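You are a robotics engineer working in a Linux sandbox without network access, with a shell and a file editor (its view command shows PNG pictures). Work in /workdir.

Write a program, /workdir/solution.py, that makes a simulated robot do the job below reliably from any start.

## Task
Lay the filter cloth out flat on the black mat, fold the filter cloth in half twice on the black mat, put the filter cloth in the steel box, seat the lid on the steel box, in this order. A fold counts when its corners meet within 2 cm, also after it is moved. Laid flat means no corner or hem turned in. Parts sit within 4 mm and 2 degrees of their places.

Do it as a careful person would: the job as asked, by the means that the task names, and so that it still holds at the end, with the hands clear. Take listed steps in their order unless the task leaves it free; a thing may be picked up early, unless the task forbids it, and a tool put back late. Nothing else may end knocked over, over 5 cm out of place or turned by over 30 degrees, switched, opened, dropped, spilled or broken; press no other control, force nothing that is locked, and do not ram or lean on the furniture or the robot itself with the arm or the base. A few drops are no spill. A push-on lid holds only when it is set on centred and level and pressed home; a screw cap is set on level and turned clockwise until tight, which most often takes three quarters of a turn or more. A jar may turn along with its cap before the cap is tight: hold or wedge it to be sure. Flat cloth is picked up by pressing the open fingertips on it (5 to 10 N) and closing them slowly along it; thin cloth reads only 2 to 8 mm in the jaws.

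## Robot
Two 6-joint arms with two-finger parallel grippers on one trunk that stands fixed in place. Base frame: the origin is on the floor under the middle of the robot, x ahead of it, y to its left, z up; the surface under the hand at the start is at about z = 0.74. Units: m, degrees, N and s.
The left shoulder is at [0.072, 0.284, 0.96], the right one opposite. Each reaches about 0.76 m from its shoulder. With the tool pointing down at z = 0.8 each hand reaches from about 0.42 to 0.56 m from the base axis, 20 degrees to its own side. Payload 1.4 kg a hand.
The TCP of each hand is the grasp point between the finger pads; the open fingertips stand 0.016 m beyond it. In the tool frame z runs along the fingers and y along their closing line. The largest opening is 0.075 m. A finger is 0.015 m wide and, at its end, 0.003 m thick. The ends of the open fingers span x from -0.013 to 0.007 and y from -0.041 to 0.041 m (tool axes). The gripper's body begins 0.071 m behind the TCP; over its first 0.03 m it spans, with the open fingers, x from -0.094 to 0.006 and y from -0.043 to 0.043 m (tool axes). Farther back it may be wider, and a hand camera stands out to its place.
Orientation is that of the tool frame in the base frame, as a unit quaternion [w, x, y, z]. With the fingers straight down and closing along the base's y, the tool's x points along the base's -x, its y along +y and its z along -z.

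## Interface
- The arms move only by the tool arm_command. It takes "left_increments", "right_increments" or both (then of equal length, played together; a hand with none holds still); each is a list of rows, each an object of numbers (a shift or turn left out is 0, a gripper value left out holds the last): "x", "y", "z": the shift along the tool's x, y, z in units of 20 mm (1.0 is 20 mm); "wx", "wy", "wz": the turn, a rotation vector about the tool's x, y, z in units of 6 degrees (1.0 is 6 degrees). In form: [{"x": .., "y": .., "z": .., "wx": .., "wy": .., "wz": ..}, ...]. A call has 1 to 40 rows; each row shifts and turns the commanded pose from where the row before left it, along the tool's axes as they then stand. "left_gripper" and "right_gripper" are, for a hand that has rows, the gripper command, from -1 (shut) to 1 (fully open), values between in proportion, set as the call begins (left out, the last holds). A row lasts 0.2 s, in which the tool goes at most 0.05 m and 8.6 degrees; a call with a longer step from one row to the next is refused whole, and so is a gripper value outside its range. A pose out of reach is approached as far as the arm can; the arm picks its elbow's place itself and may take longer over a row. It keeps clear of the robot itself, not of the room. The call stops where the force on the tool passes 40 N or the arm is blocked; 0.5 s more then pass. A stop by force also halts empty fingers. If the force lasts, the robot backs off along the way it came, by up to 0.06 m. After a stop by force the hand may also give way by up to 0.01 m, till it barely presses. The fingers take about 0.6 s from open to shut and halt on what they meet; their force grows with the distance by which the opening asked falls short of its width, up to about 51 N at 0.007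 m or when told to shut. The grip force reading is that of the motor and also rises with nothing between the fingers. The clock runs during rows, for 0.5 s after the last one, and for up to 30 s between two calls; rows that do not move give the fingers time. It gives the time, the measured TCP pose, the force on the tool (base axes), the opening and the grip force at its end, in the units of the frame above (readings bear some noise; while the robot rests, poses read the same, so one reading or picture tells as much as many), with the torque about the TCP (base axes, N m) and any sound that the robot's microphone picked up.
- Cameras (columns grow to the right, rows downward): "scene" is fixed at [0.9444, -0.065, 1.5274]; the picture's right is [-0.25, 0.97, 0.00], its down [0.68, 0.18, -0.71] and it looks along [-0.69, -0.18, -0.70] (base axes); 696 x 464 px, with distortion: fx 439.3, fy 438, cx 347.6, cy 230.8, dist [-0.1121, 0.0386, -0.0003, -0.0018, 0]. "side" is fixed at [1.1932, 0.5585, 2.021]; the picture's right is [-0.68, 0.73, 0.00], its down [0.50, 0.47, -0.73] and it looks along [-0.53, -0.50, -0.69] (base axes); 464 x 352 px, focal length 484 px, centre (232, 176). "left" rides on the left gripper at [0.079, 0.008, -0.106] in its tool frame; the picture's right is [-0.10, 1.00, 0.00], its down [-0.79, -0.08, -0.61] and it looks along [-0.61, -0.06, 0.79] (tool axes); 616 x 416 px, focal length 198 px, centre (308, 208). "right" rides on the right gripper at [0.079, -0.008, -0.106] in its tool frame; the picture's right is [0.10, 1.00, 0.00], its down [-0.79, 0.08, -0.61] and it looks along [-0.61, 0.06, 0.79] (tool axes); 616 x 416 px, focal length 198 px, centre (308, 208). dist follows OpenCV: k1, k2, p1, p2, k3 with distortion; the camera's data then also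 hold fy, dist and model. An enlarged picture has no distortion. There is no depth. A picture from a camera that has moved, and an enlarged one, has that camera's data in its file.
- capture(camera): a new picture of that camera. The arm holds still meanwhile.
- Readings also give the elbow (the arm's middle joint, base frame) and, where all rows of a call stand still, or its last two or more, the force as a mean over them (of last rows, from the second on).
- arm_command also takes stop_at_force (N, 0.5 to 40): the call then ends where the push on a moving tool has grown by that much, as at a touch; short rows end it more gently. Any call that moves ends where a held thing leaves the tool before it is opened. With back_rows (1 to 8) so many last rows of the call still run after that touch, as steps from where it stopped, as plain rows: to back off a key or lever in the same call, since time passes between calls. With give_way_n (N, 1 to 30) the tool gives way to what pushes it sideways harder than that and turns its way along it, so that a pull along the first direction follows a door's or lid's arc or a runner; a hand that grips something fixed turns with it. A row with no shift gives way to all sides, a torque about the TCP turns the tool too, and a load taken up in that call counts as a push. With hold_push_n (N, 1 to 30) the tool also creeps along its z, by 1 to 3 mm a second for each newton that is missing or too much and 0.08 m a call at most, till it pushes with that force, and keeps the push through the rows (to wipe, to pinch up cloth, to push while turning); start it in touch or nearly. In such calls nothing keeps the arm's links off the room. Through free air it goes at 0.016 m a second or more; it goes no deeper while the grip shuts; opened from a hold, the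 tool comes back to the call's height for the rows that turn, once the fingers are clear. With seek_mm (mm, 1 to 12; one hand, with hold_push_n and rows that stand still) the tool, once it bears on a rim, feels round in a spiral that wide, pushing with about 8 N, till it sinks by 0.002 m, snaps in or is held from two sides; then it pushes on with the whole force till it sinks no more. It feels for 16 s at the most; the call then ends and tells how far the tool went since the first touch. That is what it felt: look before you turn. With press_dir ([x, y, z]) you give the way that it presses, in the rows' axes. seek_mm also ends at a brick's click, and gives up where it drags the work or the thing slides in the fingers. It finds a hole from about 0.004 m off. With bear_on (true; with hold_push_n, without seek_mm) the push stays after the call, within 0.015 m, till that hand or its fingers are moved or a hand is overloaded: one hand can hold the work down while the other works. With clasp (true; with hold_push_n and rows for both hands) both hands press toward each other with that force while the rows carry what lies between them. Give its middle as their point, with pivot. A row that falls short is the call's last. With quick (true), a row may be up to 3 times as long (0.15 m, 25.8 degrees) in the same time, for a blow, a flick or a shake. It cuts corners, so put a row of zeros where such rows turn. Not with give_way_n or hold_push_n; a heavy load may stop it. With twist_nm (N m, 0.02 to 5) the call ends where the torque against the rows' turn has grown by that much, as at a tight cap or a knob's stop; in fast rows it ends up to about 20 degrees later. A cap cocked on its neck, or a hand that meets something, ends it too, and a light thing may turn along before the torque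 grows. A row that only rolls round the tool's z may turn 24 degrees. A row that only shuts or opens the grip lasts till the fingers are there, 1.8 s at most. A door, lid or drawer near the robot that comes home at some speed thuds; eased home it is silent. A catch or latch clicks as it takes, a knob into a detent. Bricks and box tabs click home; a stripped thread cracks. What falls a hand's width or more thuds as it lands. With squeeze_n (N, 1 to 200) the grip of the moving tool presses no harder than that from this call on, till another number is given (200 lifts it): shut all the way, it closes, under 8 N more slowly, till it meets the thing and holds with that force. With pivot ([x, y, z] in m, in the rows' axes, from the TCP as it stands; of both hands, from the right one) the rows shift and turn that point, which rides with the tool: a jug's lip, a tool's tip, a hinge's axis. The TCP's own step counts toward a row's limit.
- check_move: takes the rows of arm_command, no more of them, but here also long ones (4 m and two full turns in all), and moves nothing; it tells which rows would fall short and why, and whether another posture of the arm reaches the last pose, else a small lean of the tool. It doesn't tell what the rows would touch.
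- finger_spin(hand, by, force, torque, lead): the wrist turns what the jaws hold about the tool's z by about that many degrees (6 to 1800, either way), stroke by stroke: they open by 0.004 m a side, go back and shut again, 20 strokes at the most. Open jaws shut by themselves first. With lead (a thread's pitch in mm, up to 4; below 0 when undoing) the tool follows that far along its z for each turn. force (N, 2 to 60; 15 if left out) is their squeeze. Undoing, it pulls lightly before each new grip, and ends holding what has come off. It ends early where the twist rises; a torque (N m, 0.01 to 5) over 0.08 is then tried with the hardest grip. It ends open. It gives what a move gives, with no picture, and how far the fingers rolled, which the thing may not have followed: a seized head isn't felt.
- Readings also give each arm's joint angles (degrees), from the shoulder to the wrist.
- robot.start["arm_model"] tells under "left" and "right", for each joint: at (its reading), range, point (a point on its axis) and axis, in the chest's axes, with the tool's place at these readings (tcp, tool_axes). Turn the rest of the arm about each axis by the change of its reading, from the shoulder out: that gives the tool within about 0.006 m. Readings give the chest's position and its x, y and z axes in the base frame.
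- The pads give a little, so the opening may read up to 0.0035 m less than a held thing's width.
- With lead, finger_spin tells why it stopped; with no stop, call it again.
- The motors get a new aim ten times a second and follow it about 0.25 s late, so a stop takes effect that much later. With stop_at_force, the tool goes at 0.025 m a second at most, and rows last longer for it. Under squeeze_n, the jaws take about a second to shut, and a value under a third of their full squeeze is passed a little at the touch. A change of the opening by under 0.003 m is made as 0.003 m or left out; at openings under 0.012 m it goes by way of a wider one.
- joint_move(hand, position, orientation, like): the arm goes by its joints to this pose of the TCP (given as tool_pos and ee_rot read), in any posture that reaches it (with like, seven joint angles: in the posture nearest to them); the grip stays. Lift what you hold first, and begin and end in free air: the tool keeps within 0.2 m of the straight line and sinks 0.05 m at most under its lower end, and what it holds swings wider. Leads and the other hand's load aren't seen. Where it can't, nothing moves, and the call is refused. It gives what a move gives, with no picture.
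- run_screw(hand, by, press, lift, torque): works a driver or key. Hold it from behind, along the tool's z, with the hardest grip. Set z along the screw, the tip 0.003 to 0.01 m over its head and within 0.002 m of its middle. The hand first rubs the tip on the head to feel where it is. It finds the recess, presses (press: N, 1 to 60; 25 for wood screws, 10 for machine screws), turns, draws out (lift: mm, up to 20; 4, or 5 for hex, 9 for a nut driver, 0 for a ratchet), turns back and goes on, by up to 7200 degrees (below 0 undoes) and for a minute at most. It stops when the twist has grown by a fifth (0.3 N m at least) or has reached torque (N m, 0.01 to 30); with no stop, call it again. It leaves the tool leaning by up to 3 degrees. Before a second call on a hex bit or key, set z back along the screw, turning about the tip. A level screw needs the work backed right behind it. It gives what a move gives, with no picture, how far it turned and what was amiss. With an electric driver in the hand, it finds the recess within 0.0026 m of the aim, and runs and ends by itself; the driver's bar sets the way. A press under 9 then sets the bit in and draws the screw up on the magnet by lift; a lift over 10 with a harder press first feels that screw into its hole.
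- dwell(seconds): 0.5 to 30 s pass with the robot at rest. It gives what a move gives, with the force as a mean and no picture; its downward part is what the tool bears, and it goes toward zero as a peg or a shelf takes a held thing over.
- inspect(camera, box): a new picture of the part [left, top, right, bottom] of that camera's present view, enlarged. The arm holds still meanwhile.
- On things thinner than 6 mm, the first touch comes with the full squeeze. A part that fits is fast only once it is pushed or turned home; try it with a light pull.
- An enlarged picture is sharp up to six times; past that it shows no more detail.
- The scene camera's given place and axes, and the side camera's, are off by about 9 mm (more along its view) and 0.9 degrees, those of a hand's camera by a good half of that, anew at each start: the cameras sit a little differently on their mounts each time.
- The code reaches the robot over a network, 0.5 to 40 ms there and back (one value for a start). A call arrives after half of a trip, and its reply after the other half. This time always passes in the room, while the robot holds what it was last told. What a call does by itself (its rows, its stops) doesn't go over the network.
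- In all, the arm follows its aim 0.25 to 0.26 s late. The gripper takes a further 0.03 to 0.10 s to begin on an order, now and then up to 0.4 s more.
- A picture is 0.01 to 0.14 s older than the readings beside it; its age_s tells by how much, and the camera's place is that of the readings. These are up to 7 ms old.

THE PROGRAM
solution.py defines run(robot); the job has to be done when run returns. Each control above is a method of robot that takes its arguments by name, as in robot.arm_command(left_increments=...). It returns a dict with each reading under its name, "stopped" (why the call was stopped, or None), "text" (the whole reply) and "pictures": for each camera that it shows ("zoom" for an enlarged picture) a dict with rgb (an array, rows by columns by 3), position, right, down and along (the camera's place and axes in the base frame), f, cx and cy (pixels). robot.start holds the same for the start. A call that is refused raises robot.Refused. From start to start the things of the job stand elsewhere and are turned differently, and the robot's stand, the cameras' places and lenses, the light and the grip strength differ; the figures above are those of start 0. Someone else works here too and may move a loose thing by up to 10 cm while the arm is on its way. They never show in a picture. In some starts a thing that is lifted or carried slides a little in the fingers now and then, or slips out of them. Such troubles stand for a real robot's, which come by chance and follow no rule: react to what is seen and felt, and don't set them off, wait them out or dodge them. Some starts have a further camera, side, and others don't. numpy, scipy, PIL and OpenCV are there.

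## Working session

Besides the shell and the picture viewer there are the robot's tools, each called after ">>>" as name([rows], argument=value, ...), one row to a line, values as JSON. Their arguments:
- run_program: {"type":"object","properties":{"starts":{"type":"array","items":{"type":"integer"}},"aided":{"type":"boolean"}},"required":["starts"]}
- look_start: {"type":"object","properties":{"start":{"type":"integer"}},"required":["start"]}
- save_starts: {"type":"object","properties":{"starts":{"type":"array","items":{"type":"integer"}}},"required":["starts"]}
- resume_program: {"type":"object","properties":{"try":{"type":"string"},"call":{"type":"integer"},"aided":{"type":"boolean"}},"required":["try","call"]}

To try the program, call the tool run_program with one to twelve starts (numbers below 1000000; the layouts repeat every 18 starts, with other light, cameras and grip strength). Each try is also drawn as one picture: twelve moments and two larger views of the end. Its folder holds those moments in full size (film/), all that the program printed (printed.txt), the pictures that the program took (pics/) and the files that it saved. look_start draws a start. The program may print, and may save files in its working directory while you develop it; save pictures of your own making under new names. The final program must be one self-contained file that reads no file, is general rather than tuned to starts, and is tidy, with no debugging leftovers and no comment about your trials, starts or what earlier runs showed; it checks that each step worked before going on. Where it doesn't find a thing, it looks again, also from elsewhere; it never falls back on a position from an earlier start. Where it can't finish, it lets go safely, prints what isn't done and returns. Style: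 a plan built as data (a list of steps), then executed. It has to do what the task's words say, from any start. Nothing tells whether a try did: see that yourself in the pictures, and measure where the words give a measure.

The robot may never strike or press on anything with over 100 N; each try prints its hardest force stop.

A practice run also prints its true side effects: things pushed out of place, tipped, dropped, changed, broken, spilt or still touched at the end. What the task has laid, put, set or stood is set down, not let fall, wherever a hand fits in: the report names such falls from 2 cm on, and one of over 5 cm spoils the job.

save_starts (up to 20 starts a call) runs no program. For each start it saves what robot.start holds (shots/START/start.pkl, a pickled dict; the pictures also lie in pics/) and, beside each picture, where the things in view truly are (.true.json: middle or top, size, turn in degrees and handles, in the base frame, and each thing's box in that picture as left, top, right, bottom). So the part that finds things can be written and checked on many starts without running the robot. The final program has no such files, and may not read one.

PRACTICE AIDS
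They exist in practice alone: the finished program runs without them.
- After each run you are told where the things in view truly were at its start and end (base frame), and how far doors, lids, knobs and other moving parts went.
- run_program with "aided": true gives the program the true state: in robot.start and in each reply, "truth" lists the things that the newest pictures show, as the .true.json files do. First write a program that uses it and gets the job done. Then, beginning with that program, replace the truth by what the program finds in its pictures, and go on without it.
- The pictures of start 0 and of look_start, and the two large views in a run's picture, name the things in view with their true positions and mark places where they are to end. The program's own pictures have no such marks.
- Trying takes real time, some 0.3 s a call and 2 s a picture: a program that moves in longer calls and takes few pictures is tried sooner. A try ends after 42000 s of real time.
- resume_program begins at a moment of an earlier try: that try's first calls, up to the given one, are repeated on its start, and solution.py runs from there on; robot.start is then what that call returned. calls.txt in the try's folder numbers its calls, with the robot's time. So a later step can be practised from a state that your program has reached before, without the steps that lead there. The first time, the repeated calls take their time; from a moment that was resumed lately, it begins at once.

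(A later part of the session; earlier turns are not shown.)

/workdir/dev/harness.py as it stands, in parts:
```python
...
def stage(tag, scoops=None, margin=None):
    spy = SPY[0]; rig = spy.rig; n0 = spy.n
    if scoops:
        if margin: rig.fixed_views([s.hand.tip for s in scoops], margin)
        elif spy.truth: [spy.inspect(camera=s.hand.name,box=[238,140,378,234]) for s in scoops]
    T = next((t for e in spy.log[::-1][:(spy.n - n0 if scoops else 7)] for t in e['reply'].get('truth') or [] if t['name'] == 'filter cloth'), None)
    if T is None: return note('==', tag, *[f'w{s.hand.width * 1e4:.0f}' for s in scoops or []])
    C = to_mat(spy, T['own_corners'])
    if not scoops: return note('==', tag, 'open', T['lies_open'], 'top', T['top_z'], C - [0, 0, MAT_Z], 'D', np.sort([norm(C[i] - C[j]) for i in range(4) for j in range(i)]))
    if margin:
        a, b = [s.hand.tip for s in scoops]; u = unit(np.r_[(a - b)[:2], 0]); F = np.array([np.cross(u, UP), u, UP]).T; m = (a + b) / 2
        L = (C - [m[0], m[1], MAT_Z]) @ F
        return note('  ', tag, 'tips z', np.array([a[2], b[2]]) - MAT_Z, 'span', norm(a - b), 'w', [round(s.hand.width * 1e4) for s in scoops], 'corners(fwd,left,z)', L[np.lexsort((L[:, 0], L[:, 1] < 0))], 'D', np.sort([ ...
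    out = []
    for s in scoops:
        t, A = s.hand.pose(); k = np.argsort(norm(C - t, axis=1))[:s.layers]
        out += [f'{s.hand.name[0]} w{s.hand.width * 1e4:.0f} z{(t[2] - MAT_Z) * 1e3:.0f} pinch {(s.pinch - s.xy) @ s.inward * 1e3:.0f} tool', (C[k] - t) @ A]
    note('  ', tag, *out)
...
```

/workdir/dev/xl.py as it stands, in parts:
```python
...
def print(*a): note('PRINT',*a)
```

View /workdir/dev/t.png

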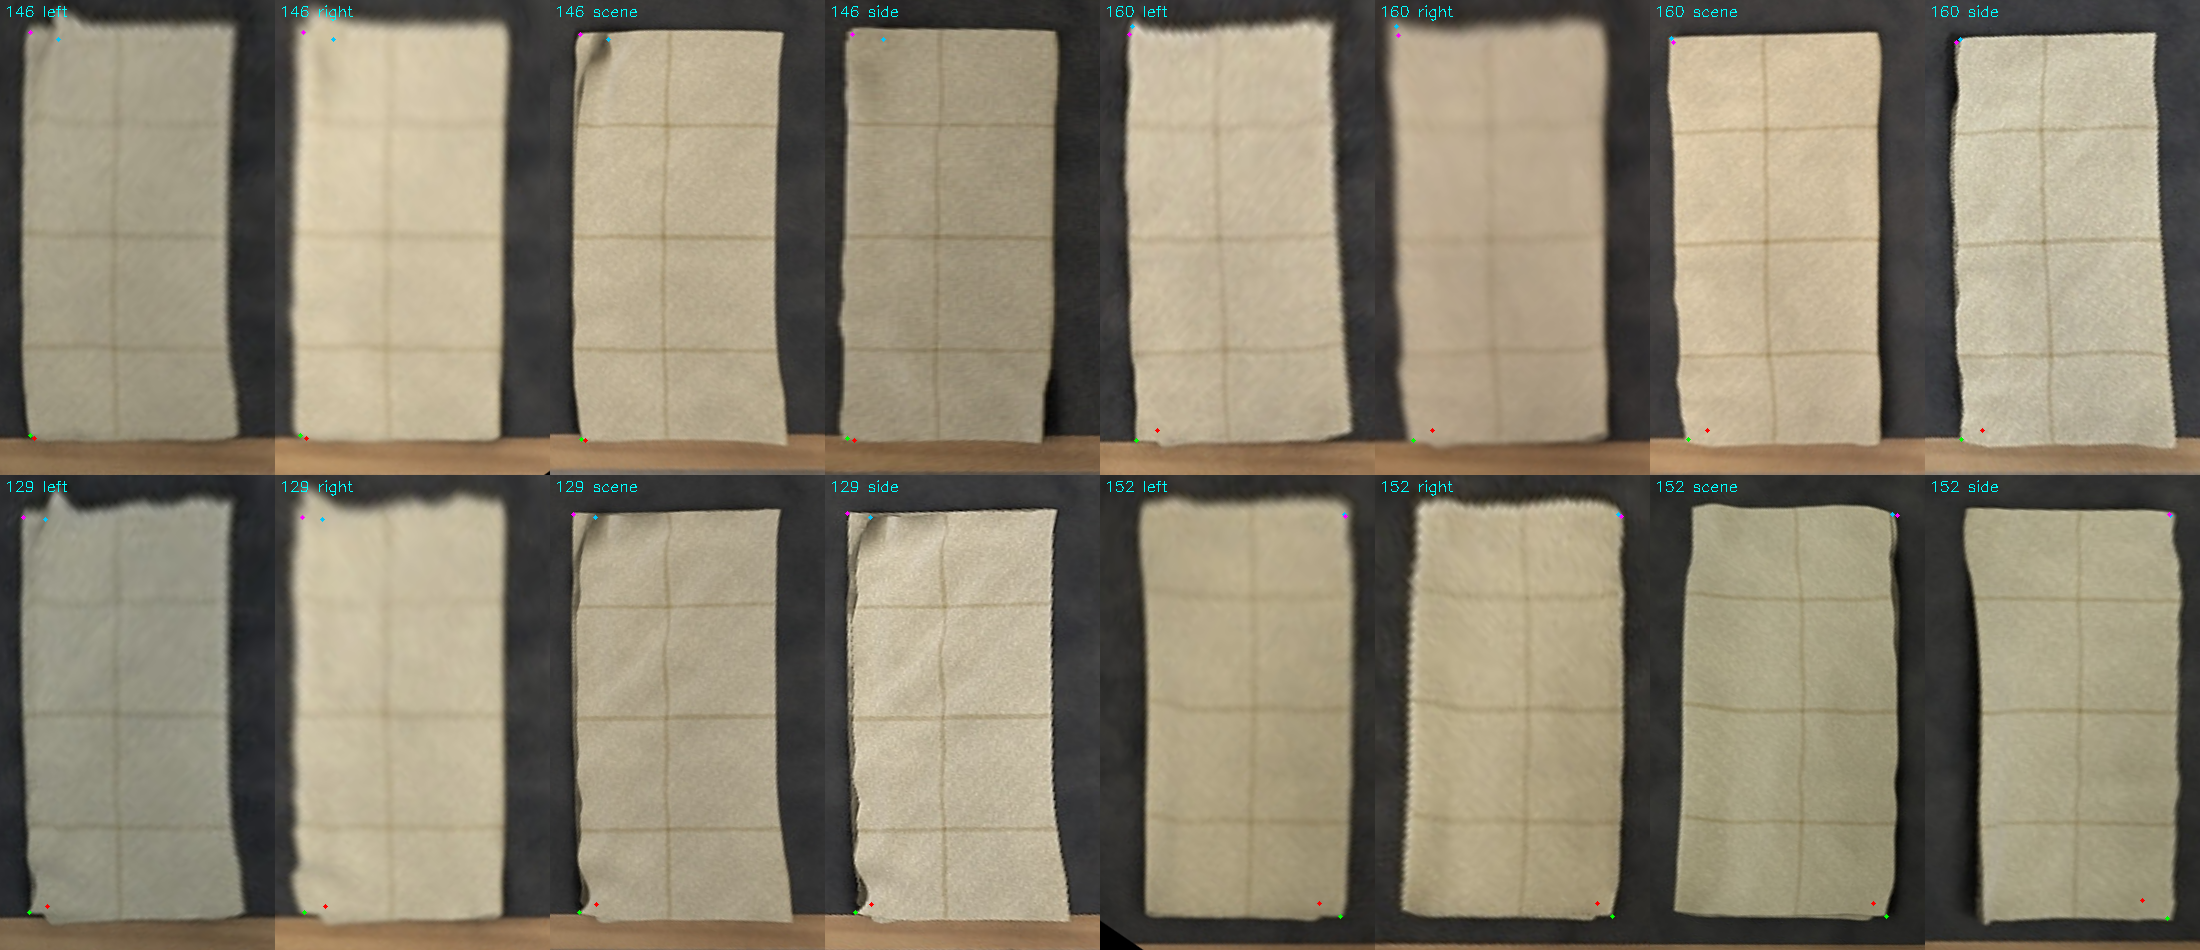

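```bash
cd /workdir; for r in $(ls runs|grep -E '^0(39|40)'); do echo $r; grep -E 'hanging tips|laid tips|  span' runs/$r/notes.txt | cut -c1-200 | sed 's/corners(fwd,left,z)//; s/ D .*//' ; done | head -120
```

```text
039_start127
[315 337s]   span [282, 292]
[317 337s]    hanging tips z [169, 170] span 0.288 w [22, 21]  [[-13, 167, 24], [-3, 160, 19], [3, -151, 15], [5, -154, 25]]
[320 341s]    laid tips z [11, 7] span 0.288 w [22, 21]  [[143, 170, 5], [150, 164, 4], [150, -156, 3], [152, -156, 1]]
039_start128
[291 358s]   span [286, 294]
[293 358s]    hanging tips z [169, 175] span 0.290 w [22, 21]  [[-23, 153, 24], [-3, 158, 20], [3, -157, 24], [5, -157, 32]]
[296 363s]    laid tips z [13, 12] span 0.294 w [22, 21]  [[129, 156, 1], [146, 168, 1], [148, -156, 7], [150, -155, 9]]
039_start129
[359 428s]   span [289, 299]
[361 428s]    hanging tips z [169, 174] span 0.295 w [23, 21]  [[-21, 149, 21], [-4, 151, 17], [-12, -162, 23], [-7, -155, 46]]
[364 433s]    laid tips z [13, 6] span 0.298 w [23, 21]  [[128, 156, 1], [146, 161, 4], [136, -154, 2], [153, -157, 1]]
039_start130
[145 180s]   span [290, 298]
[147 180s]    hanging tips z [168, 168] span 0.294 w [23, 21]  [[-5, 161, 23], [-4, 160, 18], [-7, -155, 13], [22, -155, 29]]
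[150 184s]    laid tips z [11, 11] span 0.294 w [23, 21]  [[138, 168, 1], [147, 164, 1], [146, -156, 3], [154, -157, 1]]
[824 884s]   span [284, 292]
[826 884s]    hanging tips z [167, 164] span 0.288 w [21, 21]  [[-23, 156, 24], [-2, 163, 21], [-5, -148, 11], [21, -148, 24]]
[829 889s]    laid tips z [11, 10] span 0.287 w [21, 21]  [[134, 153, 1], [148, 164, 1], [142, -154, 12], [151, -158, 1]]
039_start131
[158 185s]   span [295, 305]
[160 185s]    hanging tips z [168, 173] span 0.301 w [23, 23]  [[-6, 164, 25], [0, 159, 24], [-26, -154, 29], [-6, -155, 19]]
[163 189s]    laid tips z [11, 8] span 0.302 w [23, 23]  [[-146, 167, 5], [-145, 168, 7], [-150, -157, 9], [-148, -154, 9]]
039_start132
[346 373s]   span [287, 302]
[348 373s]    hanging tips z [169, 183] span 0.298 w [23, 20]  [[-2, 159, 18], [17, 148, 26], [-2, -154, 42], [13, -168, 47]]
[351 378s]    laid tips z [14, 20] span 0.295 w [23, 20]  [[-144, 167, 2], [-139, 159, 1], [-143, -150, 11], [-133, -166, 4]]
[670 740s]   span [289, 300]
[672 740s]    hanging tips z [169, 167] span 0.296 w [23, 20]  [[-4, 160, 20], [0, 162, 20], [-6, -159, 30], [21, -157, 17]]
[675 744s]    laid tips z [13, 7] span 0.292 w [23, 20]  [[-142, 159, 13], [-137, 165, 5], [-150, -162, 1], [-141, -162, 4]]
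039_start134
[238 268s]   span [278, 296]
[240 268s]    hanging tips z [169, 180] span 0.293 w [24, 20]  [[-9, 154, 22], [11, 149, 23], [-18, -156, 29], [12, -153, 44]]
[243 272s]    laid tips z [13, 7] span 0.293 w [24, 20]  [[137, 160, 9], [141, 160, 15], [148, -149, 3], [153, -156, 1]]
039_start135
[184 227s]   span [290, 304]
[186 227s]    hanging tips z [167, 168] span 0.300 w [23, 23]  [[-10, 160, 20], [12, 161, 19], [-6, -155, 20], [10, -154, 19]]
[189 231s]    laid tips z [11, 10] span 0.301 w [23, 23]  [[-145, 168, 5], [-142, 170, 3], [-154, -156, 2], [-153, -153, 4]]
039_start137
[217 266s]   span [290, 303]
[219 266s]    hanging tips z [168, 172] span 0.299 w [21, 22]  [[-9, 157, 18], [-5, 160, 18], [3, -146, 35], [12, -151, 20]]
[222 270s]    laid tips z [11, 6] span 0.299 w [21, 22]  [[-147, 165, 3], [-143, 170, 2], [-152, -152, 2], [-150, -155, 1]]
039_start139
[247 289s]   span [286, 298]
[249 289s]    hanging tips z [168, 178] span 0.294 w [23, 23]  [[-10, 155, 20], [12, 156, 22], [-7, -153, 39], [-6, -160, 23]]
[252 294s]    laid tips z [11, 4] span 0.292 w [23, 23]  [[-143, 165, 11], [-136, 168, 1], [-153, -158, 1], [-143, -145, 3]]
039_start140
[323 391s]   span [285, 299]
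[325 391s]    hanging tips z [166, 158] span 0.295 w [24, 21]  [[-3, 167, 22], [16, 167, 24], [-31, -147, 13], [-15, -133, 16]]
[328 396s]    laid tips z [12, 4] span 0.294 w [24, 21]  [[-142, 167, 7], [-141, 170, 1], [-143, -146, 34], [-127, -143, 17]]
039_start142
[314 328s]   span [286, 294]
[316 328s]    hanging tips z [168, 169] span 0.290 w [22, 19]  [[-9, 156, 27], [8, 160, 21], [2, -159, 26], [2, -148, 30]]
[319 333s]    laid tips z [14, 8] span 0.289 w [22, 19]  [[140, 163, 6], [144, 165, 9], [142, -162, 4], [149, -153, 1]]
040_start145
[211 265s]   span [290, 303]
[213 265s]    hanging tips z [167, 170] span 0.300 w [24, 22]  [[-10, 161, 20], [3, 160, 17], [5, -155, 21], [25, -153, 30]]
[216 269s]    laid tips z [13, 11] span 0.298 w [24, 22]  [[139, 165, 1], [145, 165, 9], [145, -153, 12], [149, -157, 5]]
040_start146
[238 262s]   span [288, 299]
[240 262s]    hanging tips z [168, 177] span 0.295 w [23, 22]  [[-13, 152, 20], [-1, 153, 18], [-10, -160, 22], [-3, -165, 52]]
[243 267s]    laid tips z [12, 4] span 0.296 w [23, 22]  [[140, 167, 6], [147, 163, 7], [128, -154, 3], [152, -157, 4]]
040_start148
[311 343s]   span [288, 297]
[313 343s]    hanging tips z [170, 174] span 0.293 w [22, 22]  [[-12, 160, 25], [15, 151, 24], [9, -163, 41], [12, -152, 26]]
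[316 348s]    laid tips z [12, 11] span 0.294 w [22, 22]  [[136, 164, 9], [143, 160, 5], [132, -164, 3], [147, -157, 10]]
040_start149
[200 221s]   span [289, 301]
[202 221s]    hanging tips z [168, 175] span 0.297 w [23, 21]  [[-21, 152, 24], [-3, 155, 19], [-11, -157, 24], [13, -158, 41]]
[205 225s]    laid tips z [13, 7] span 0.296 w [23, 21]  [[135, 159, 6], [143, 163, 12], [141, -152, 4], [152, -155, 1]]
040_start151
[297 314s]   span [284, 297]
[299 314s]    hanging tips z [168, 172] span 0.293 w [22, 22]  [[-9, 157, 20], [18, 160, 23], [-11, -157, 33], [5, -160, 19]]
[302 319s]    laid tips z [13, 10] span 0.295 w [22, 22]  [[-142, 164, 8], [-135, 167, 6], [-152, -156, 1], [-143, -153, 8]]
040_start152
[230 256s]   span [291, 305]
[232 256s]    hanging tips z [170, 187] span 0.301 w [22, 22]  [[-5, 158, 23], [22, 149, 25], [-10, -156, 40], [8, -154, 32]]
[235 261s]    laid tips z [14, 20] span 0.301 w [22, 22]  [[-141, 169, 5], [-125, 157, 1], [-151, -152, 2], [-150, -152, 4]]
040_start154
[196 224s]   span [290, 303]
[198 224s]    hanging tips z [169, 175] span 0.299 w [22, 22]  [[-7, 156, 22], [18, 153, 24], [-11, -165, 28], [10, -159, 18]]
[201 228s]    laid tips z [15, 10] span 0.300 w [22, 22]  [[-145, 164, 10], [-139, 168, 1], [-154, -157, 1], [-150, -161, 1]]
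040_start156
[190 215s]   span [290, 302]
[192 215s]    hanging tips z [169, 169] span 0.298 w [22, 21]  [[-21, 157, 26], [-2, 160, 18], [4, -158, 14], [28, -156, 27]]
[195 219s]    laid tips z [12, 9] span 0.299 w [22, 21]  [[139, 161, 1], [148, 164, 9], [148, -158, 4], [151, -158, 1]]
040_start157
[275 314s]   span [288, 302]
[277 314s]    hanging tips z [168, 176] span 0.298 w [22, 22]  [[-16, 154, 25], [16, 149, 22], [-13, -157, 22], [-4, -156, 33]]
[280 319s]    laid tips z [12, 7] span 0.298 w [22, 22]  [[140, 154, 21], [143, 161, 7], [150, -163, 1], [154, -161, 1]]
040_start158
[413 420s]   span [289, 300]
[415 420s]    hanging tips z [168, 173] span 0.296 w [22, 21]  [[-15, 158, 22], [-2, 160, 18], [-4, -154, 15], [7, -154, 32]]
[418 424s]    laid tips z [12, 9] span 0.297 w [22, 21]  [[134, 161, 9], [147, 164, 9], [146, -157, 7], [150, -159, 6]]
040_start160
[203 236s]   span [286, 297]
[205 236s]    hanging tips z [167, 176] span 0.293 w [22, 21]  [[-15, 156, 25], [-3, 155, 17], [-11, -154, 25], [24, -159, 32]]
[208 241s]    laid tips z [13, 20] span 0.293 w [22, 21]  [[125, 158, 3], [146, 166, 1], [149, -156, 10], [150, -152, 7]]
040_start161
[227 272s]   span [292, 304]
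[229 272s]    hanging tips z [169, 170] span 0.300 w [22, 22]  [[-7, 163, 21], [-5, 157, 24], [-25, -155, 24], [-7, -161, 16]]
[232 277s]    laid tips z [14, 7] span 0.302 w [22, 22]  [[-146, 168, 9], [-133, 165, 9], [-153, -157, 2], [-150, -153, 11]]
```

```bash
cd /workdir; cat > dev/an106.py <<'E'
import sys,re,numpy as np
for run in sys.argv[1:]:
    row=[]; print('##',run); act=''
    for l in open(f'/workdir/runs/{run}/notes.txt'):
        if '####' in l:
            act=l.split('#### ')[1].strip()
            if act.startswith('fold') and 'again' not in act: print('      FOLD')
        if ' mended ' in l: act+=' MEND '+re.search(r'mended (\w w\d+)',l)[1]
        if 'taut' in l: act+=' '+l.split('taut')[1].strip()
        if 'shovel' in l: act+=' shovel'
        m=re.search(r'TIP.* own (\d) in (\S+) z (\S+) blunt (\S+) (\[.*\])',l)
        if m:
            v=eval(m[5]); row.append(f"{'SW'[int(m[1])%2]} in{float(m[2]):3.0f} z{float(m[3]):3.0f} m{np.median(v) if v else -1:4.1f}")
            if len(row)==4: print('  ',' | '.join(row),' ',act[:90]); row=[]
E
python3 dev/an106.py $(ls runs|grep -E '^0(40)') | cut -c1-190
```

```text
## 040_start145
   S in  3 z  1 m 2.0 | W in  2 z  9 m 1.0 | S in  2 z  1 m 2.0 | W in -0 z  5 m 3.0   spread the cloth out 5 0.295 flips [np.True_, np.True_] [-17, -15]
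      FOLD
## 040_start146
   W in 22 z  4 m 6.0 | S in  2 z  1 m 1.0 | W in  6 z  9 m 2.5 | S in  1 z  6 m 1.5   spread the cloth out 3 0.284 flips [np.True_, np.True_] [-48, -39]
   W in 16 z  9 m 1.0 | S in  1 z  1 m 1.0 | W in  6 z  9 m 3.0 | S in -1 z  5 m 2.0   lay its corners flat 1 MEND l w23 shovel
   S in -2 z  1 m 2.0 | W in  4 z  1 m 2.0 | S in -2 z  2 m 1.5 | W in  1 z  4 m 4.0   turn the cloth the right way 1 0.306 flips [np.True_, np.True_] [1, 0]
      FOLD
## 040_start148
   S in  1 z  4 m 2.0 | W in -2 z  3 m 1.5 | S in  2 z  1 m 3.0 | W in 14 z 10 m 4.5   spread the cloth out 3 0.310 flips [np.True_, np.True_] [53, 66]
   S in -1 z  4 m 1.5 | W in -1 z  4 m 2.5 | S in  4 z  1 m 3.5 | W in  7 z  7 m 2.0   lay its corners flat 1 MEND r w20
   W in -3 z  1 m 2.0 | S in -2 z  1 m 2.5 | W in  7 z  9 m 2.5 | S in  3 z 15 m 5.5   spread the cloth out 4 0.287 flips [np.True_, np.True_] [11, -1]
   S in -2 z  2 m 2.0 | W in  0 z  1 m 1.0 | S in  2 z  1 m 2.5 | W in  6 z  0 m 6.0   turn the cloth the right way 1 0.307 flips [np.True_, np.True_] [3, 2]
      FOLD
## 040_start149
   S in -1 z  1 m 2.0 | W in  7 z  1 m 7.5 | S in  3 z  7 m 0.5 | W in 16 z  8 m10.0   spread the cloth out 3 0.309 flips [np.True_, np.True_] [23, 7]
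   S in -1 z  1 m 2.0 | W in  7 z  1 m 7.0 | S in  2 z  8 m 1.0 | W in  7 z  4 m 4.0   lay its corners flat 1 MEND r w18 shovel
      FOLD
## 040_start151
   S in -2 z  1 m 2.0 | W in  8 z  9 m 2.0 | S in  1 z  1 m 1.0 | W in 14 z  9 m 9.0   spread the cloth out 3 0.305 flips [np.True_, np.True_] [0, 7]
   S in -2 z  1 m 2.0 | W in  8 z 10 m 2.5 | S in -1 z  1 m 1.0 | W in 12 z  1 m15.5   lay its corners flat 1 MEND l w22 shovel
   W in 10 z 10 m 9.0 | S in -2 z  2 m 1.0 | W in 13 z  6 m 5.5 | S in -0 z  2 m 1.0   spread the cloth out 4 0.294 flips [np.True_, np.True_] [1, 1]
   W in -0 z  2 m 1.0 | S in -2 z  2 m 1.0 | W in 13 z  6 m 6.0 | S in  0 z  2 m 1.0   lay its corners flat 3 MEND l w19
      FOLD
## 040_start152
   W in 12 z  7 m 9.0 | S in -3 z  2 m 2.5 | W in -0 z  3 m 2.0 | S in  1 z  3 m 2.0   spread the cloth out 3 0.303 flips [np.True_, np.True_] [13, 8]
   W in  5 z  8 m 3.0 | S in -3 z  2 m 2.0 | W in -0 z  3 m 2.0 | S in  1 z  6 m 2.5   lay its corners flat 1 MEND l w17
      FOLD
## 040_start154
   W in 16 z  9 m 9.5 | S in  0 z  2 m 0.0 | W in  0 z  1 m 1.5 | S in  3 z  9 m 2.0   spread the cloth out 3 0.305 flips [np.True_, np.True_] [-29, -40]
   W in 11 z  8 m 5.5 | S in -0 z  2 m 0.5 | W in  1 z  1 m 1.5 | S in  3 z 10 m 2.0   lay its corners flat 1 MEND l w19
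      FOLD
## 040_start156
   S in  1 z  1 m 1.0 | W in  2 z  2 m 2.0 | S in -1 z  1 m 0.5 | W in 17 z  9 m10.0   spread the cloth out 3 0.294 flips [np.True_, np.True_] [13, 15]
   S in  0 z  1 m 0.5 | W in  2 z  2 m 2.0 | S in -1 z  1 m 1.0 | W in  5 z  9 m 3.5   lay its corners flat 1 MEND r w18
      FOLD
## 040_start157
   S in  4 z 11 m 2.0 | W in -2 z  1 m 3.0 | S in -2 z  5 m 0.0 | W in 24 z 15 m14.5   spread the cloth out 5 0.292 flips [np.True_, np.True_] [39, 48]
   S in  4 z 11 m 2.5 | W in -3 z  1 m 3.5 | S in -2 z  5 m 0.0 | W in  3 z  8 m 3.0   lay its corners flat 1 MEND r w22 shovel
      FOLD
## 040_start158
   S in -2 z  1 m 2.0 | W in -1 z  1 m 2.0 | S in -0 z 12 m 0.0 | W in 14 z  1 m11.0   spread the cloth out 3 0.288 flips [np.True_, np.True_] [-4, 2]
   S in -2 z  1 m 2.0 | W in -0 z  1 m 2.0 | S in -1 z 12 m 0.0 | W in 12 z  1 m 9.5   lay its corners flat 1 MEND r w19
   S in -1 z  1 m 1.5 | W in  0 z  1 m 1.0 | S in -2 z 12 m 0.0 | W in 12 z  1 m 9.5   lay its corners flat 2 MEND r w20
   W in 16 z 10 m16.5 | S in -1 z  3 m 1.5 | W in  8 z 10 m 3.5 | S in  5 z 10 m 0.5   lay its corners flat 3 0.288 flips [np.True_, np.True_] [3, -2]
   S in -2 z  1 m 1.5 | W in  4 z  3 m 2.0 | S in -4 z  1 m 1.5 | W in 15 z  8 m13.0   spread the cloth out 4 0.299 flips [np.True_, np.True_] [-5, -3]
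   S in -1 z  1 m 1.5 | W in  4 z  4 m 1.5 | S in -3 z  2 m 1.0 | W in  7 z  5 m 1.5   lay its corners flat 5 MEND r w19
      FOLD
## 040_start160
   S in -2 z  1 m 2.0 | W in  0 z  3 m 1.0 | S in -2 z  2 m 0.0 | W in 14 z 16 m 2.0   spread the cloth out 3 0.287 flips [np.True_, np.True_] [-20, -14]
   S in -2 z  1 m 2.0 | W in -1 z  3 m 1.0 | S in -1 z  3 m 0.0 | W in  7 z  1 m 8.0   lay its corners flat 1 MEND r w19
      FOLD
   W in -3 z  5 m 2.0 | S in -2 z  1 m 2.0 | W in  1 z 11 m 3.0 | S in  4 z 11 m 3.0   spread the cloth out 9 0.299 flips [np.True_, np.True_] [12, 4]
## 040_start161
   W in  3 z  1 m 3.5 | S in -2 z  1 m 2.0 | W in  4 z  8 m 0.5 | S in -2 z  1 m 2.0   spread the cloth out 5 0.277 flips [np.True_, np.True_] [49, 22]
      FOLD
```

```bash
cd /workdir; cat dev/dry.py; echo ----; cat dev/fake.py; echo ----; cat dev/k8.py; echo ---; cat dev/dry21.py; echo; cat dev/build.py; cat dev/base0.py | head -60
```

```text
# dry.py layout.. : kinematic dry run of the cloth steps with scripted outlines
exec(open('/workdir/dev/load.py').read())
VERB='-v' in sys.argv
def note(*a):
    if VERB or a[0] in('  limp','fold plan','box plan','knob tilt','folded'): print('   ',*a)
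def stage(*a): pass
stage_stroke=stage_lid=stage_box=stage_things=stage_fold=stage_scoop=stage_snap=stage
def stage_drag(): return .012
def stage_limpness(job): return 0
def limp_side(job,side): return side>0
exec([l for l in open('/workdir/dev/xl.py') if l.startswith('VARIANT')][0])
_hl=open('/workdir/src/h_cloth_steps.py').read().replace('if norm(left.tip - right.tip) < span + 0.018:','if norm(left.tip - right.tip) > 0.29:'); exec(compile(_hl,'h','exec'))
def left_behind(*a): return False
def stage_target(b,s): return b.middle
class Kin:
    Refused=RuntimeError
    def __init__(s,start):
        s.start=start; s.t=0; s.least=.008; s.q={h:rad(np.array(start[h+'_joint angles'])[[0,1,3,4,5,6]]-[0,0,0,0,90,0])*JOINT_SIGNS[h] for h in HANDS}; s.c={h:q.copy() for h,q in s.q.items()}; s.w=dict.fromkeys(HANDS,.075); s.rig=None; s.worst={}
    def reply(s):
        r=dict(stopped=None,text='',time_s=s.t)
        for h in HANDS:
            r[h+'_joint angles']=np.insert(np.degrees(s.q[h]*JOINT_SIGNS[h])+[0,0,0,0,90,0],2,0); r[h+'_grip_width']=s.w[h]; r[h+'_wrist_force']=np.zeros(3)
        return r
    def arm_command(s,**k):
        n=len(k.get('left_increments') or k['right_increments']); assert 0<n<=40; s.t+=.2*n+.5
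        import inspect; who='/'.join([f.function for f in inspect.stack(0) if f.function not in('arm_command','command','play','line','<module>')][:2])
        for i in range(n):
            for h in HANDS:
                if h+'_increments' in k:
                    row=k[h+'_increments'][i]; tcp,A=chain(s.c[h])[3:]; d=.02*np.array([row[a] for a in 'xyz']); w=rad(6)*np.array([row[a] for a in('wx','wy','wz')]); assert norm(d)<=.05 and norm(w)<=rad(8.6)
                    s.c[h]=solve_chain(tcp+A@d,A@turn(w)); st=stiction(s.q[h]); s.q[h]=np.clip(s.q[h],s.c[h]-st,s.c[h]+st)
            if min(x.pose(s.q[x.name])[0][2] for x in s.rig.hands)<MAT_Z-.004: continue
            B=[x.balls(s.q[x.name]) for x in s.rig.hands]
            for key,v in [('arms',gap_between(*B))]+[('crowd'+x.name[0],-x.crowding(s.q[x.name]).max()) for x in s.rig.hands]+[(nm,min(t.gaps(b).min() for b in B)) for nm,t in s.rig.obstacles.items()]: s.worst[key]=min(s.worst.get(key,(9,'')),(v,who+(f' {[int(s.rig.obstacles[key].gaps(b).argmin()) for b in B]}' if key in s.rig.obstacles else f' {s.rig.hands[key[-1]=="r"].crowding(s.q[HANDS[key[-1]=="r"]]).argmax()}' if key[0]=='c' else '')+f' {np.degrees(s.q[HANDS[key!="crowdl"]]).round()}'))
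        for h in HANDS:
            if h+'_gripper' in k: s.w[h]=max((k[h+'_gripper']+1)/2*.075,s.least)
        return s.reply()
    def dwell(s,seconds): s.t+=seconds; return s.reply()
    def report(s,tag): print(f'  {tag} t={s.t:.0f}',{k:(round(float(v)*1e3),w) for k,(v,w) in s.worst.items() if v<(-.004 if k[0]=='c' else .03 if k=='arms' else .012)}); s.worst={}
def poly(P):
    m=np.zeros(TABLE_GRID.xy.shape[:2],np.uint8); cv2.fillPoly(m,[np.int32(TABLE_GRID.cell(np.array(P))[:,::-1]*16)],1,shift=4); return Outline(m)
NOW=[None]
def cloth_outline(v): return NOW[0]
Rig.look=Rig.zoom=Rig.glance=lambda s,*a:None
def printed_line(views,xy,*a): return xy
Rig.fixed_views=lambda s,*a:[]
def make(n):
    st=pickle.load(open(f'/workdir/shots/{n}/start.pkl','rb')); T={t['name']:t for t in json.load(open(f'/workdir/shots/{n}/pics/000_scene.true.json'))['things']}; m=T['black mat']
    sv=Survey(st,np.array(m['top'][:2]),rad(m['yaw']+90)); r=Kin(st); rig=r.rig=Rig(r,sv)
    sq=lambda t,*a:Square((np.array(t['centre'])-m['top'])@about_z(rad(m['yaw']+90)),rad(t['yaw']-m['yaw']),*a)
    rig.obstacles.update(box=sq(T['steel box'],.103,.048),lid=sq(T['steel lid'],.105,.008),knob=sq(T['steel lid'],.014,.035))
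    return r,rig
def rect(site,a,b,c,d): return poly([site.xy(a,c),site.xy(b,c),site.xy(b,d),site.xy(a,d)])
Rig.close_views=lambda s,*a:[]
def fit_lid(v,l): return l
def fit_box(v,b): return b
def hide(v,l): return v
def rim_shows(*a): return False
Rig.look=Rig.zoom=Rig.glance=lambda s,*a:None
def _look(s,focus):
    s.rig.travel({hand: watch_pose(hand, focus) for hand in s.rig.hands}); s.cloth=NOW[0]; s.track([])
Job.look=_look
if __name__=='__main__':
  for n in [int(a) for a in sys.argv[1:] if a[0]!='-']:
    r,rig=make(n); job=Job(rig); site=job.site; h=.159; print(n,site.middle); t0=time.time(); job.box,job.lid=rig.obstacles['box'],rig.obstacles['lid']
    def go(f,o,tag,focus=MAT_FOCUS):
        if o is not None: job.cloth=NOW[0]=o
        try: f(job)
        except Failed as e: print('  FAILED',e)
        free_hands(job); job.look(focus); r.report(tag)
    job.look(MAT_FOCUS); r.report('start')
    if not lid_aside(job):
        r.least=.031; go(park_lid,None,'park'); job.lid=parking_place(job); job.look(MAT_FOCUS); r.least=.008; print('  aside',lid_aside(job))
    if '-s' in sys.argv:
      go(spread_cloth,poly([(-.07,.26),(-.2,.37),(-.08,.45),(.02,.36)]),'trail')
      job.misses=3; go(spread_cloth,poly(job.box.middle+np.array([(-.07,.07),(-.07,-.07),(.07,-.07),(.07,.07)])),'anywhere')
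      for tag,o in (('tri',poly([(-.13,.28),(-.13,-.15),(.09,.07)])),('sq',rect(site,-h,h,-h,h))): go(spread_cloth,o,tag)
    if '-m' in sys.argv:
      for a,b in ((-1,1),(1,1),(1,-1),(-1,-1)):
        r.least=.0022; job.shovelled=False; P=[site.xy(h*x,h*y) for x,y in ((-1,1),(1,1),(1,-1),(-1,-1))]; k=((-1,1),(1,1),(1,-1),(-1,-1)).index((a,b)); P=P[k:]+P[:k]
        go(lambda job:straighten_tip(job,job.cloth.quad(site.ahead)[k]),poly([P[0]+.02*unit(P[1]-P[0])]+P[1:]+[P[0]+.02*unit(P[3]-P[0])]),f'mend{k}'); r.least=.008
    job.limpness=1 if '-L' in sys.argv else -1 if '-R' in sys.argv else 0
    go(fold_once,rect(site,-h,h,-h,h),'fold1'); c=folding_place(job)-[CLOTH_SIDE/2,0]
    go(fold_again,poly(c+np.array([(0,-.081),(.324,-.081),(.324,.081),(0,.081)])),'fold2')
    go(box_cloth,poly(c+np.array([(0,-.081),(.16,-.081),(.16,.081),(0,.081)])),'box',STEEL_FOCUS)
    if '-l' in sys.argv:
      r.least=.031; go(seat_lid,None,'lid',STEEL_FOCUS); job.lid=Square(job.box.middle,job.box.yaw,LID_HALF,LID_ON_BOX); job.look(STEEL_FOCUS); print('  seated',seated(job)); r.report('check'); go(seat_lid,None,'relid',STEEL_FOCUS)
    print('  cpu',round(time.time()-t0))
----
# offline dry run of solution.py: a perfect robot with the start's pictures
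exec(open('/workdir/solution.py').read())
import sys
class Fake:
    Refused=Exception
    def __init__(s,n): s.start=pickle.load(open(f'/workdir/shots/{n}/start.pkl','rb')); import json; s.start['truth']=json.load(open(f'/workdir/shots/{n}/pics/000_scene.true.json'))['things']
r=Fake(int(sys.argv[1])); spy,rig,_=dev_rig(r)
L,R=rig.hands
for h in rig.hands:
    for xy in((0,.02),(-.08,.28)):
        p=watch_pose(h,np.array(xy)); print(h.name,p[0],np.degrees(h.joints(*p)))
    for f in (45,-135,0,135):
        for xy,hh in(((.2,.1),.35),((-.16,.1),0.01)):
            p=carry_pose(h,xy,hh,rad(f)); q=h.joints(*p); h.q=q; print(f,np.degrees(q),round(np.degrees(facing_of(h))),round(rig.plate_gap(h.balls(q)[-10:]),3))
----
import sys; sys.argv=['x']; __name__='m'
exec(open('/workdir/dev/dry.py').read())
for n in range(1,18):
    r,rig=make(n); job=Job(rig); site=job.site; h=.159; job.box,job.lid=rig.obstacles['box'],rig.obstacles['lid']
    job.cloth=NOW[0]=rect(site,-h,h,-h,h); job.views=[]
    plans=line_grips(job); c=folding_place(job)-[CLOTH_SIDE/2,0]
    o=poly(c+np.array([(0,-.081),(.165,-.081),(.165,.081),(0,.081)])); Q=o.quad(site.ahead)
    out=[]
    for k in (2,1):
        out.append([(round(np.degrees(s.swing)),round(np.degrees(s.facing)),round(np.degrees(s.tilt)),round(np.degrees(s.q[2]))) for s in scoop_options(rig.right,Q[k],4,(0,),(0,15,-15,30,-30,45,-45))[:3]])
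    print(n,rig.right.foot[:2].round(3),'c',c.round(3),'hem sides',[-s for _,s,_ in plans],'FR',out[0][:1],'FL',out[1])
---
import sys; A=sys.argv[1:]; sys.argv=['x']; __name__='m'
exec(open('/workdir/dev/dry.py').read())
s=open('/workdir/dev/x25.py').read(); exec(s[s.index('def first_trial'):s.index('def experiment')])
def stage_fold(tag,scoops):
    h=scoops[0].hand; t,A=h.pose(); print('   ',tag,(t-[0,0,MAT_Z]).round(3),'z',A[:,2].round(2),'q',np.degrees(h.q).round())
for n in map(int,A):
    r,rig=make(n); job=Job(rig); job.box,job.lid=rig.obstacles['box'],rig.obstacles['lid']; job.hem_side=1; c=folding_place(job)-[CLOTH_SIDE/2,0]
    job.cloth=NOW[0]=poly(c+np.array([(0,-.081),(.16,-.081),(.16,.081),(0,.081)])); job.look(MAT_FOCUS); r.report(str(n))
    first_trial(job); job.look(MAT_FOCUS); r.report('first')
    c=np.array([max(job.site.middle[0]-.11,-.11),.03])+.012*direction(rad(-45)); job.cloth=NOW[0]=poly(c+np.array([(-.08,-.081),(.08,-.081),(.08,.081),(-.08,.081)]))
    box_cloth(job); job.look(STEEL_FOCUS); r.report('second')

# build.py exp.py [run_dir call]...  -> dev solution ; build.py final -> final solution
import sys,glob,pickle,base64,zlib
src=''.join(open(f).read() for f in sorted(glob.glob('/workdir/src/[a-y]_*.py')))
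if sys.argv[1]=='final':
    out=''.join(l for l in (src+open('/workdir/src/z_run.py').read()).splitlines(True) if not l.lstrip().startswith(('note(','stage(','stage_')))
else:
    res=None
    if len(sys.argv)>2:
        R=[]
        for run,n in zip(sys.argv[2::2],map(int,sys.argv[3::2])):
            D=pickle.load(open(f'/workdir/runs/{run}/log.pkl','rb'))
            st={k:v for k,v in D['start'].items() if k not in('pictures','text')}; T={t['name']:t for t in st.get('truth') or []}
            for e in D['log']:
                if e['n']<=n: st.update({k:v for k,v in e['reply'].items() if k not in('pictures','text')}); T.update({t['name']:t for t in e['reply'].get('truth') or []})
            st['truth']=list(T.values())
            if 'mat' not in st: st['mat']=next((t for t in D['start'].get('truth',[]) if t['name']=='black mat'),None)
            R.append((n,D['states'][n],st))
        res=base64.b64encode(zlib.compress(pickle.dumps(R))).decode()
    out=src+open('/workdir/dev/harness.py').read()+f'RESUME={res!r}\n'+open('/workdir/dev/xl.py').read()+open('/workdir/dev/xc.py').read()+open('/workdir/dev/xs.py').read()+open(sys.argv[1]).read()
compile(out,'s','exec');open('/workdir/solution.py','w').write(out)
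import numpy as np, time, cv2, pickle
from scipy.spatial.transform import Rotation as Rot
np.set_printoptions(precision=4,suppress=True,linewidth=200)
def qR(q): return Rot.from_quat([q[1],q[2],q[3],q[0]]).as_matrix()
def rv(v): return Rot.from_rotvec(v).as_matrix()
DOWN=np.diag([-1.,1,-1])
BASE={'left':np.array([0.06,0.3]),'right':np.array([0.06,-0.3])}
def orient(h,p,tilt,roll):
    d=np.array(p[:2])-BASE[h]; az=np.arctan2(d[1],d[0])
    return rv([0,0,az])@rv([0,-np.radians(tilt),0])@rv([0,0,np.radians(roll)])@DOWN
def rows_to(p,R,p2,R2,n):
    rows=[]
    w=Rot.from_matrix(R.T@R2).as_rotvec()/n
    for i in range(n):
        d=R.T@(p2-p)/n/0.02
        ww=np.degrees(w)/6
        rows.append(dict(x=d[0],y=d[1],z=d[2],wx=ww[0],wy=ww[1],wz=ww[2]))
        R=R@Rot.from_rotvec(w).as_matrix()
    return [{k:float(v) for k,v in r.items()} for r in rows]
def nrows(p,R,p2,R2,v=0.04,w=8):
    return int(max(1,np.ceil(np.linalg.norm(p2-p)/v),np.ceil(np.degrees(Rot.from_matrix(R.T@R2).magnitude())/w)))
```

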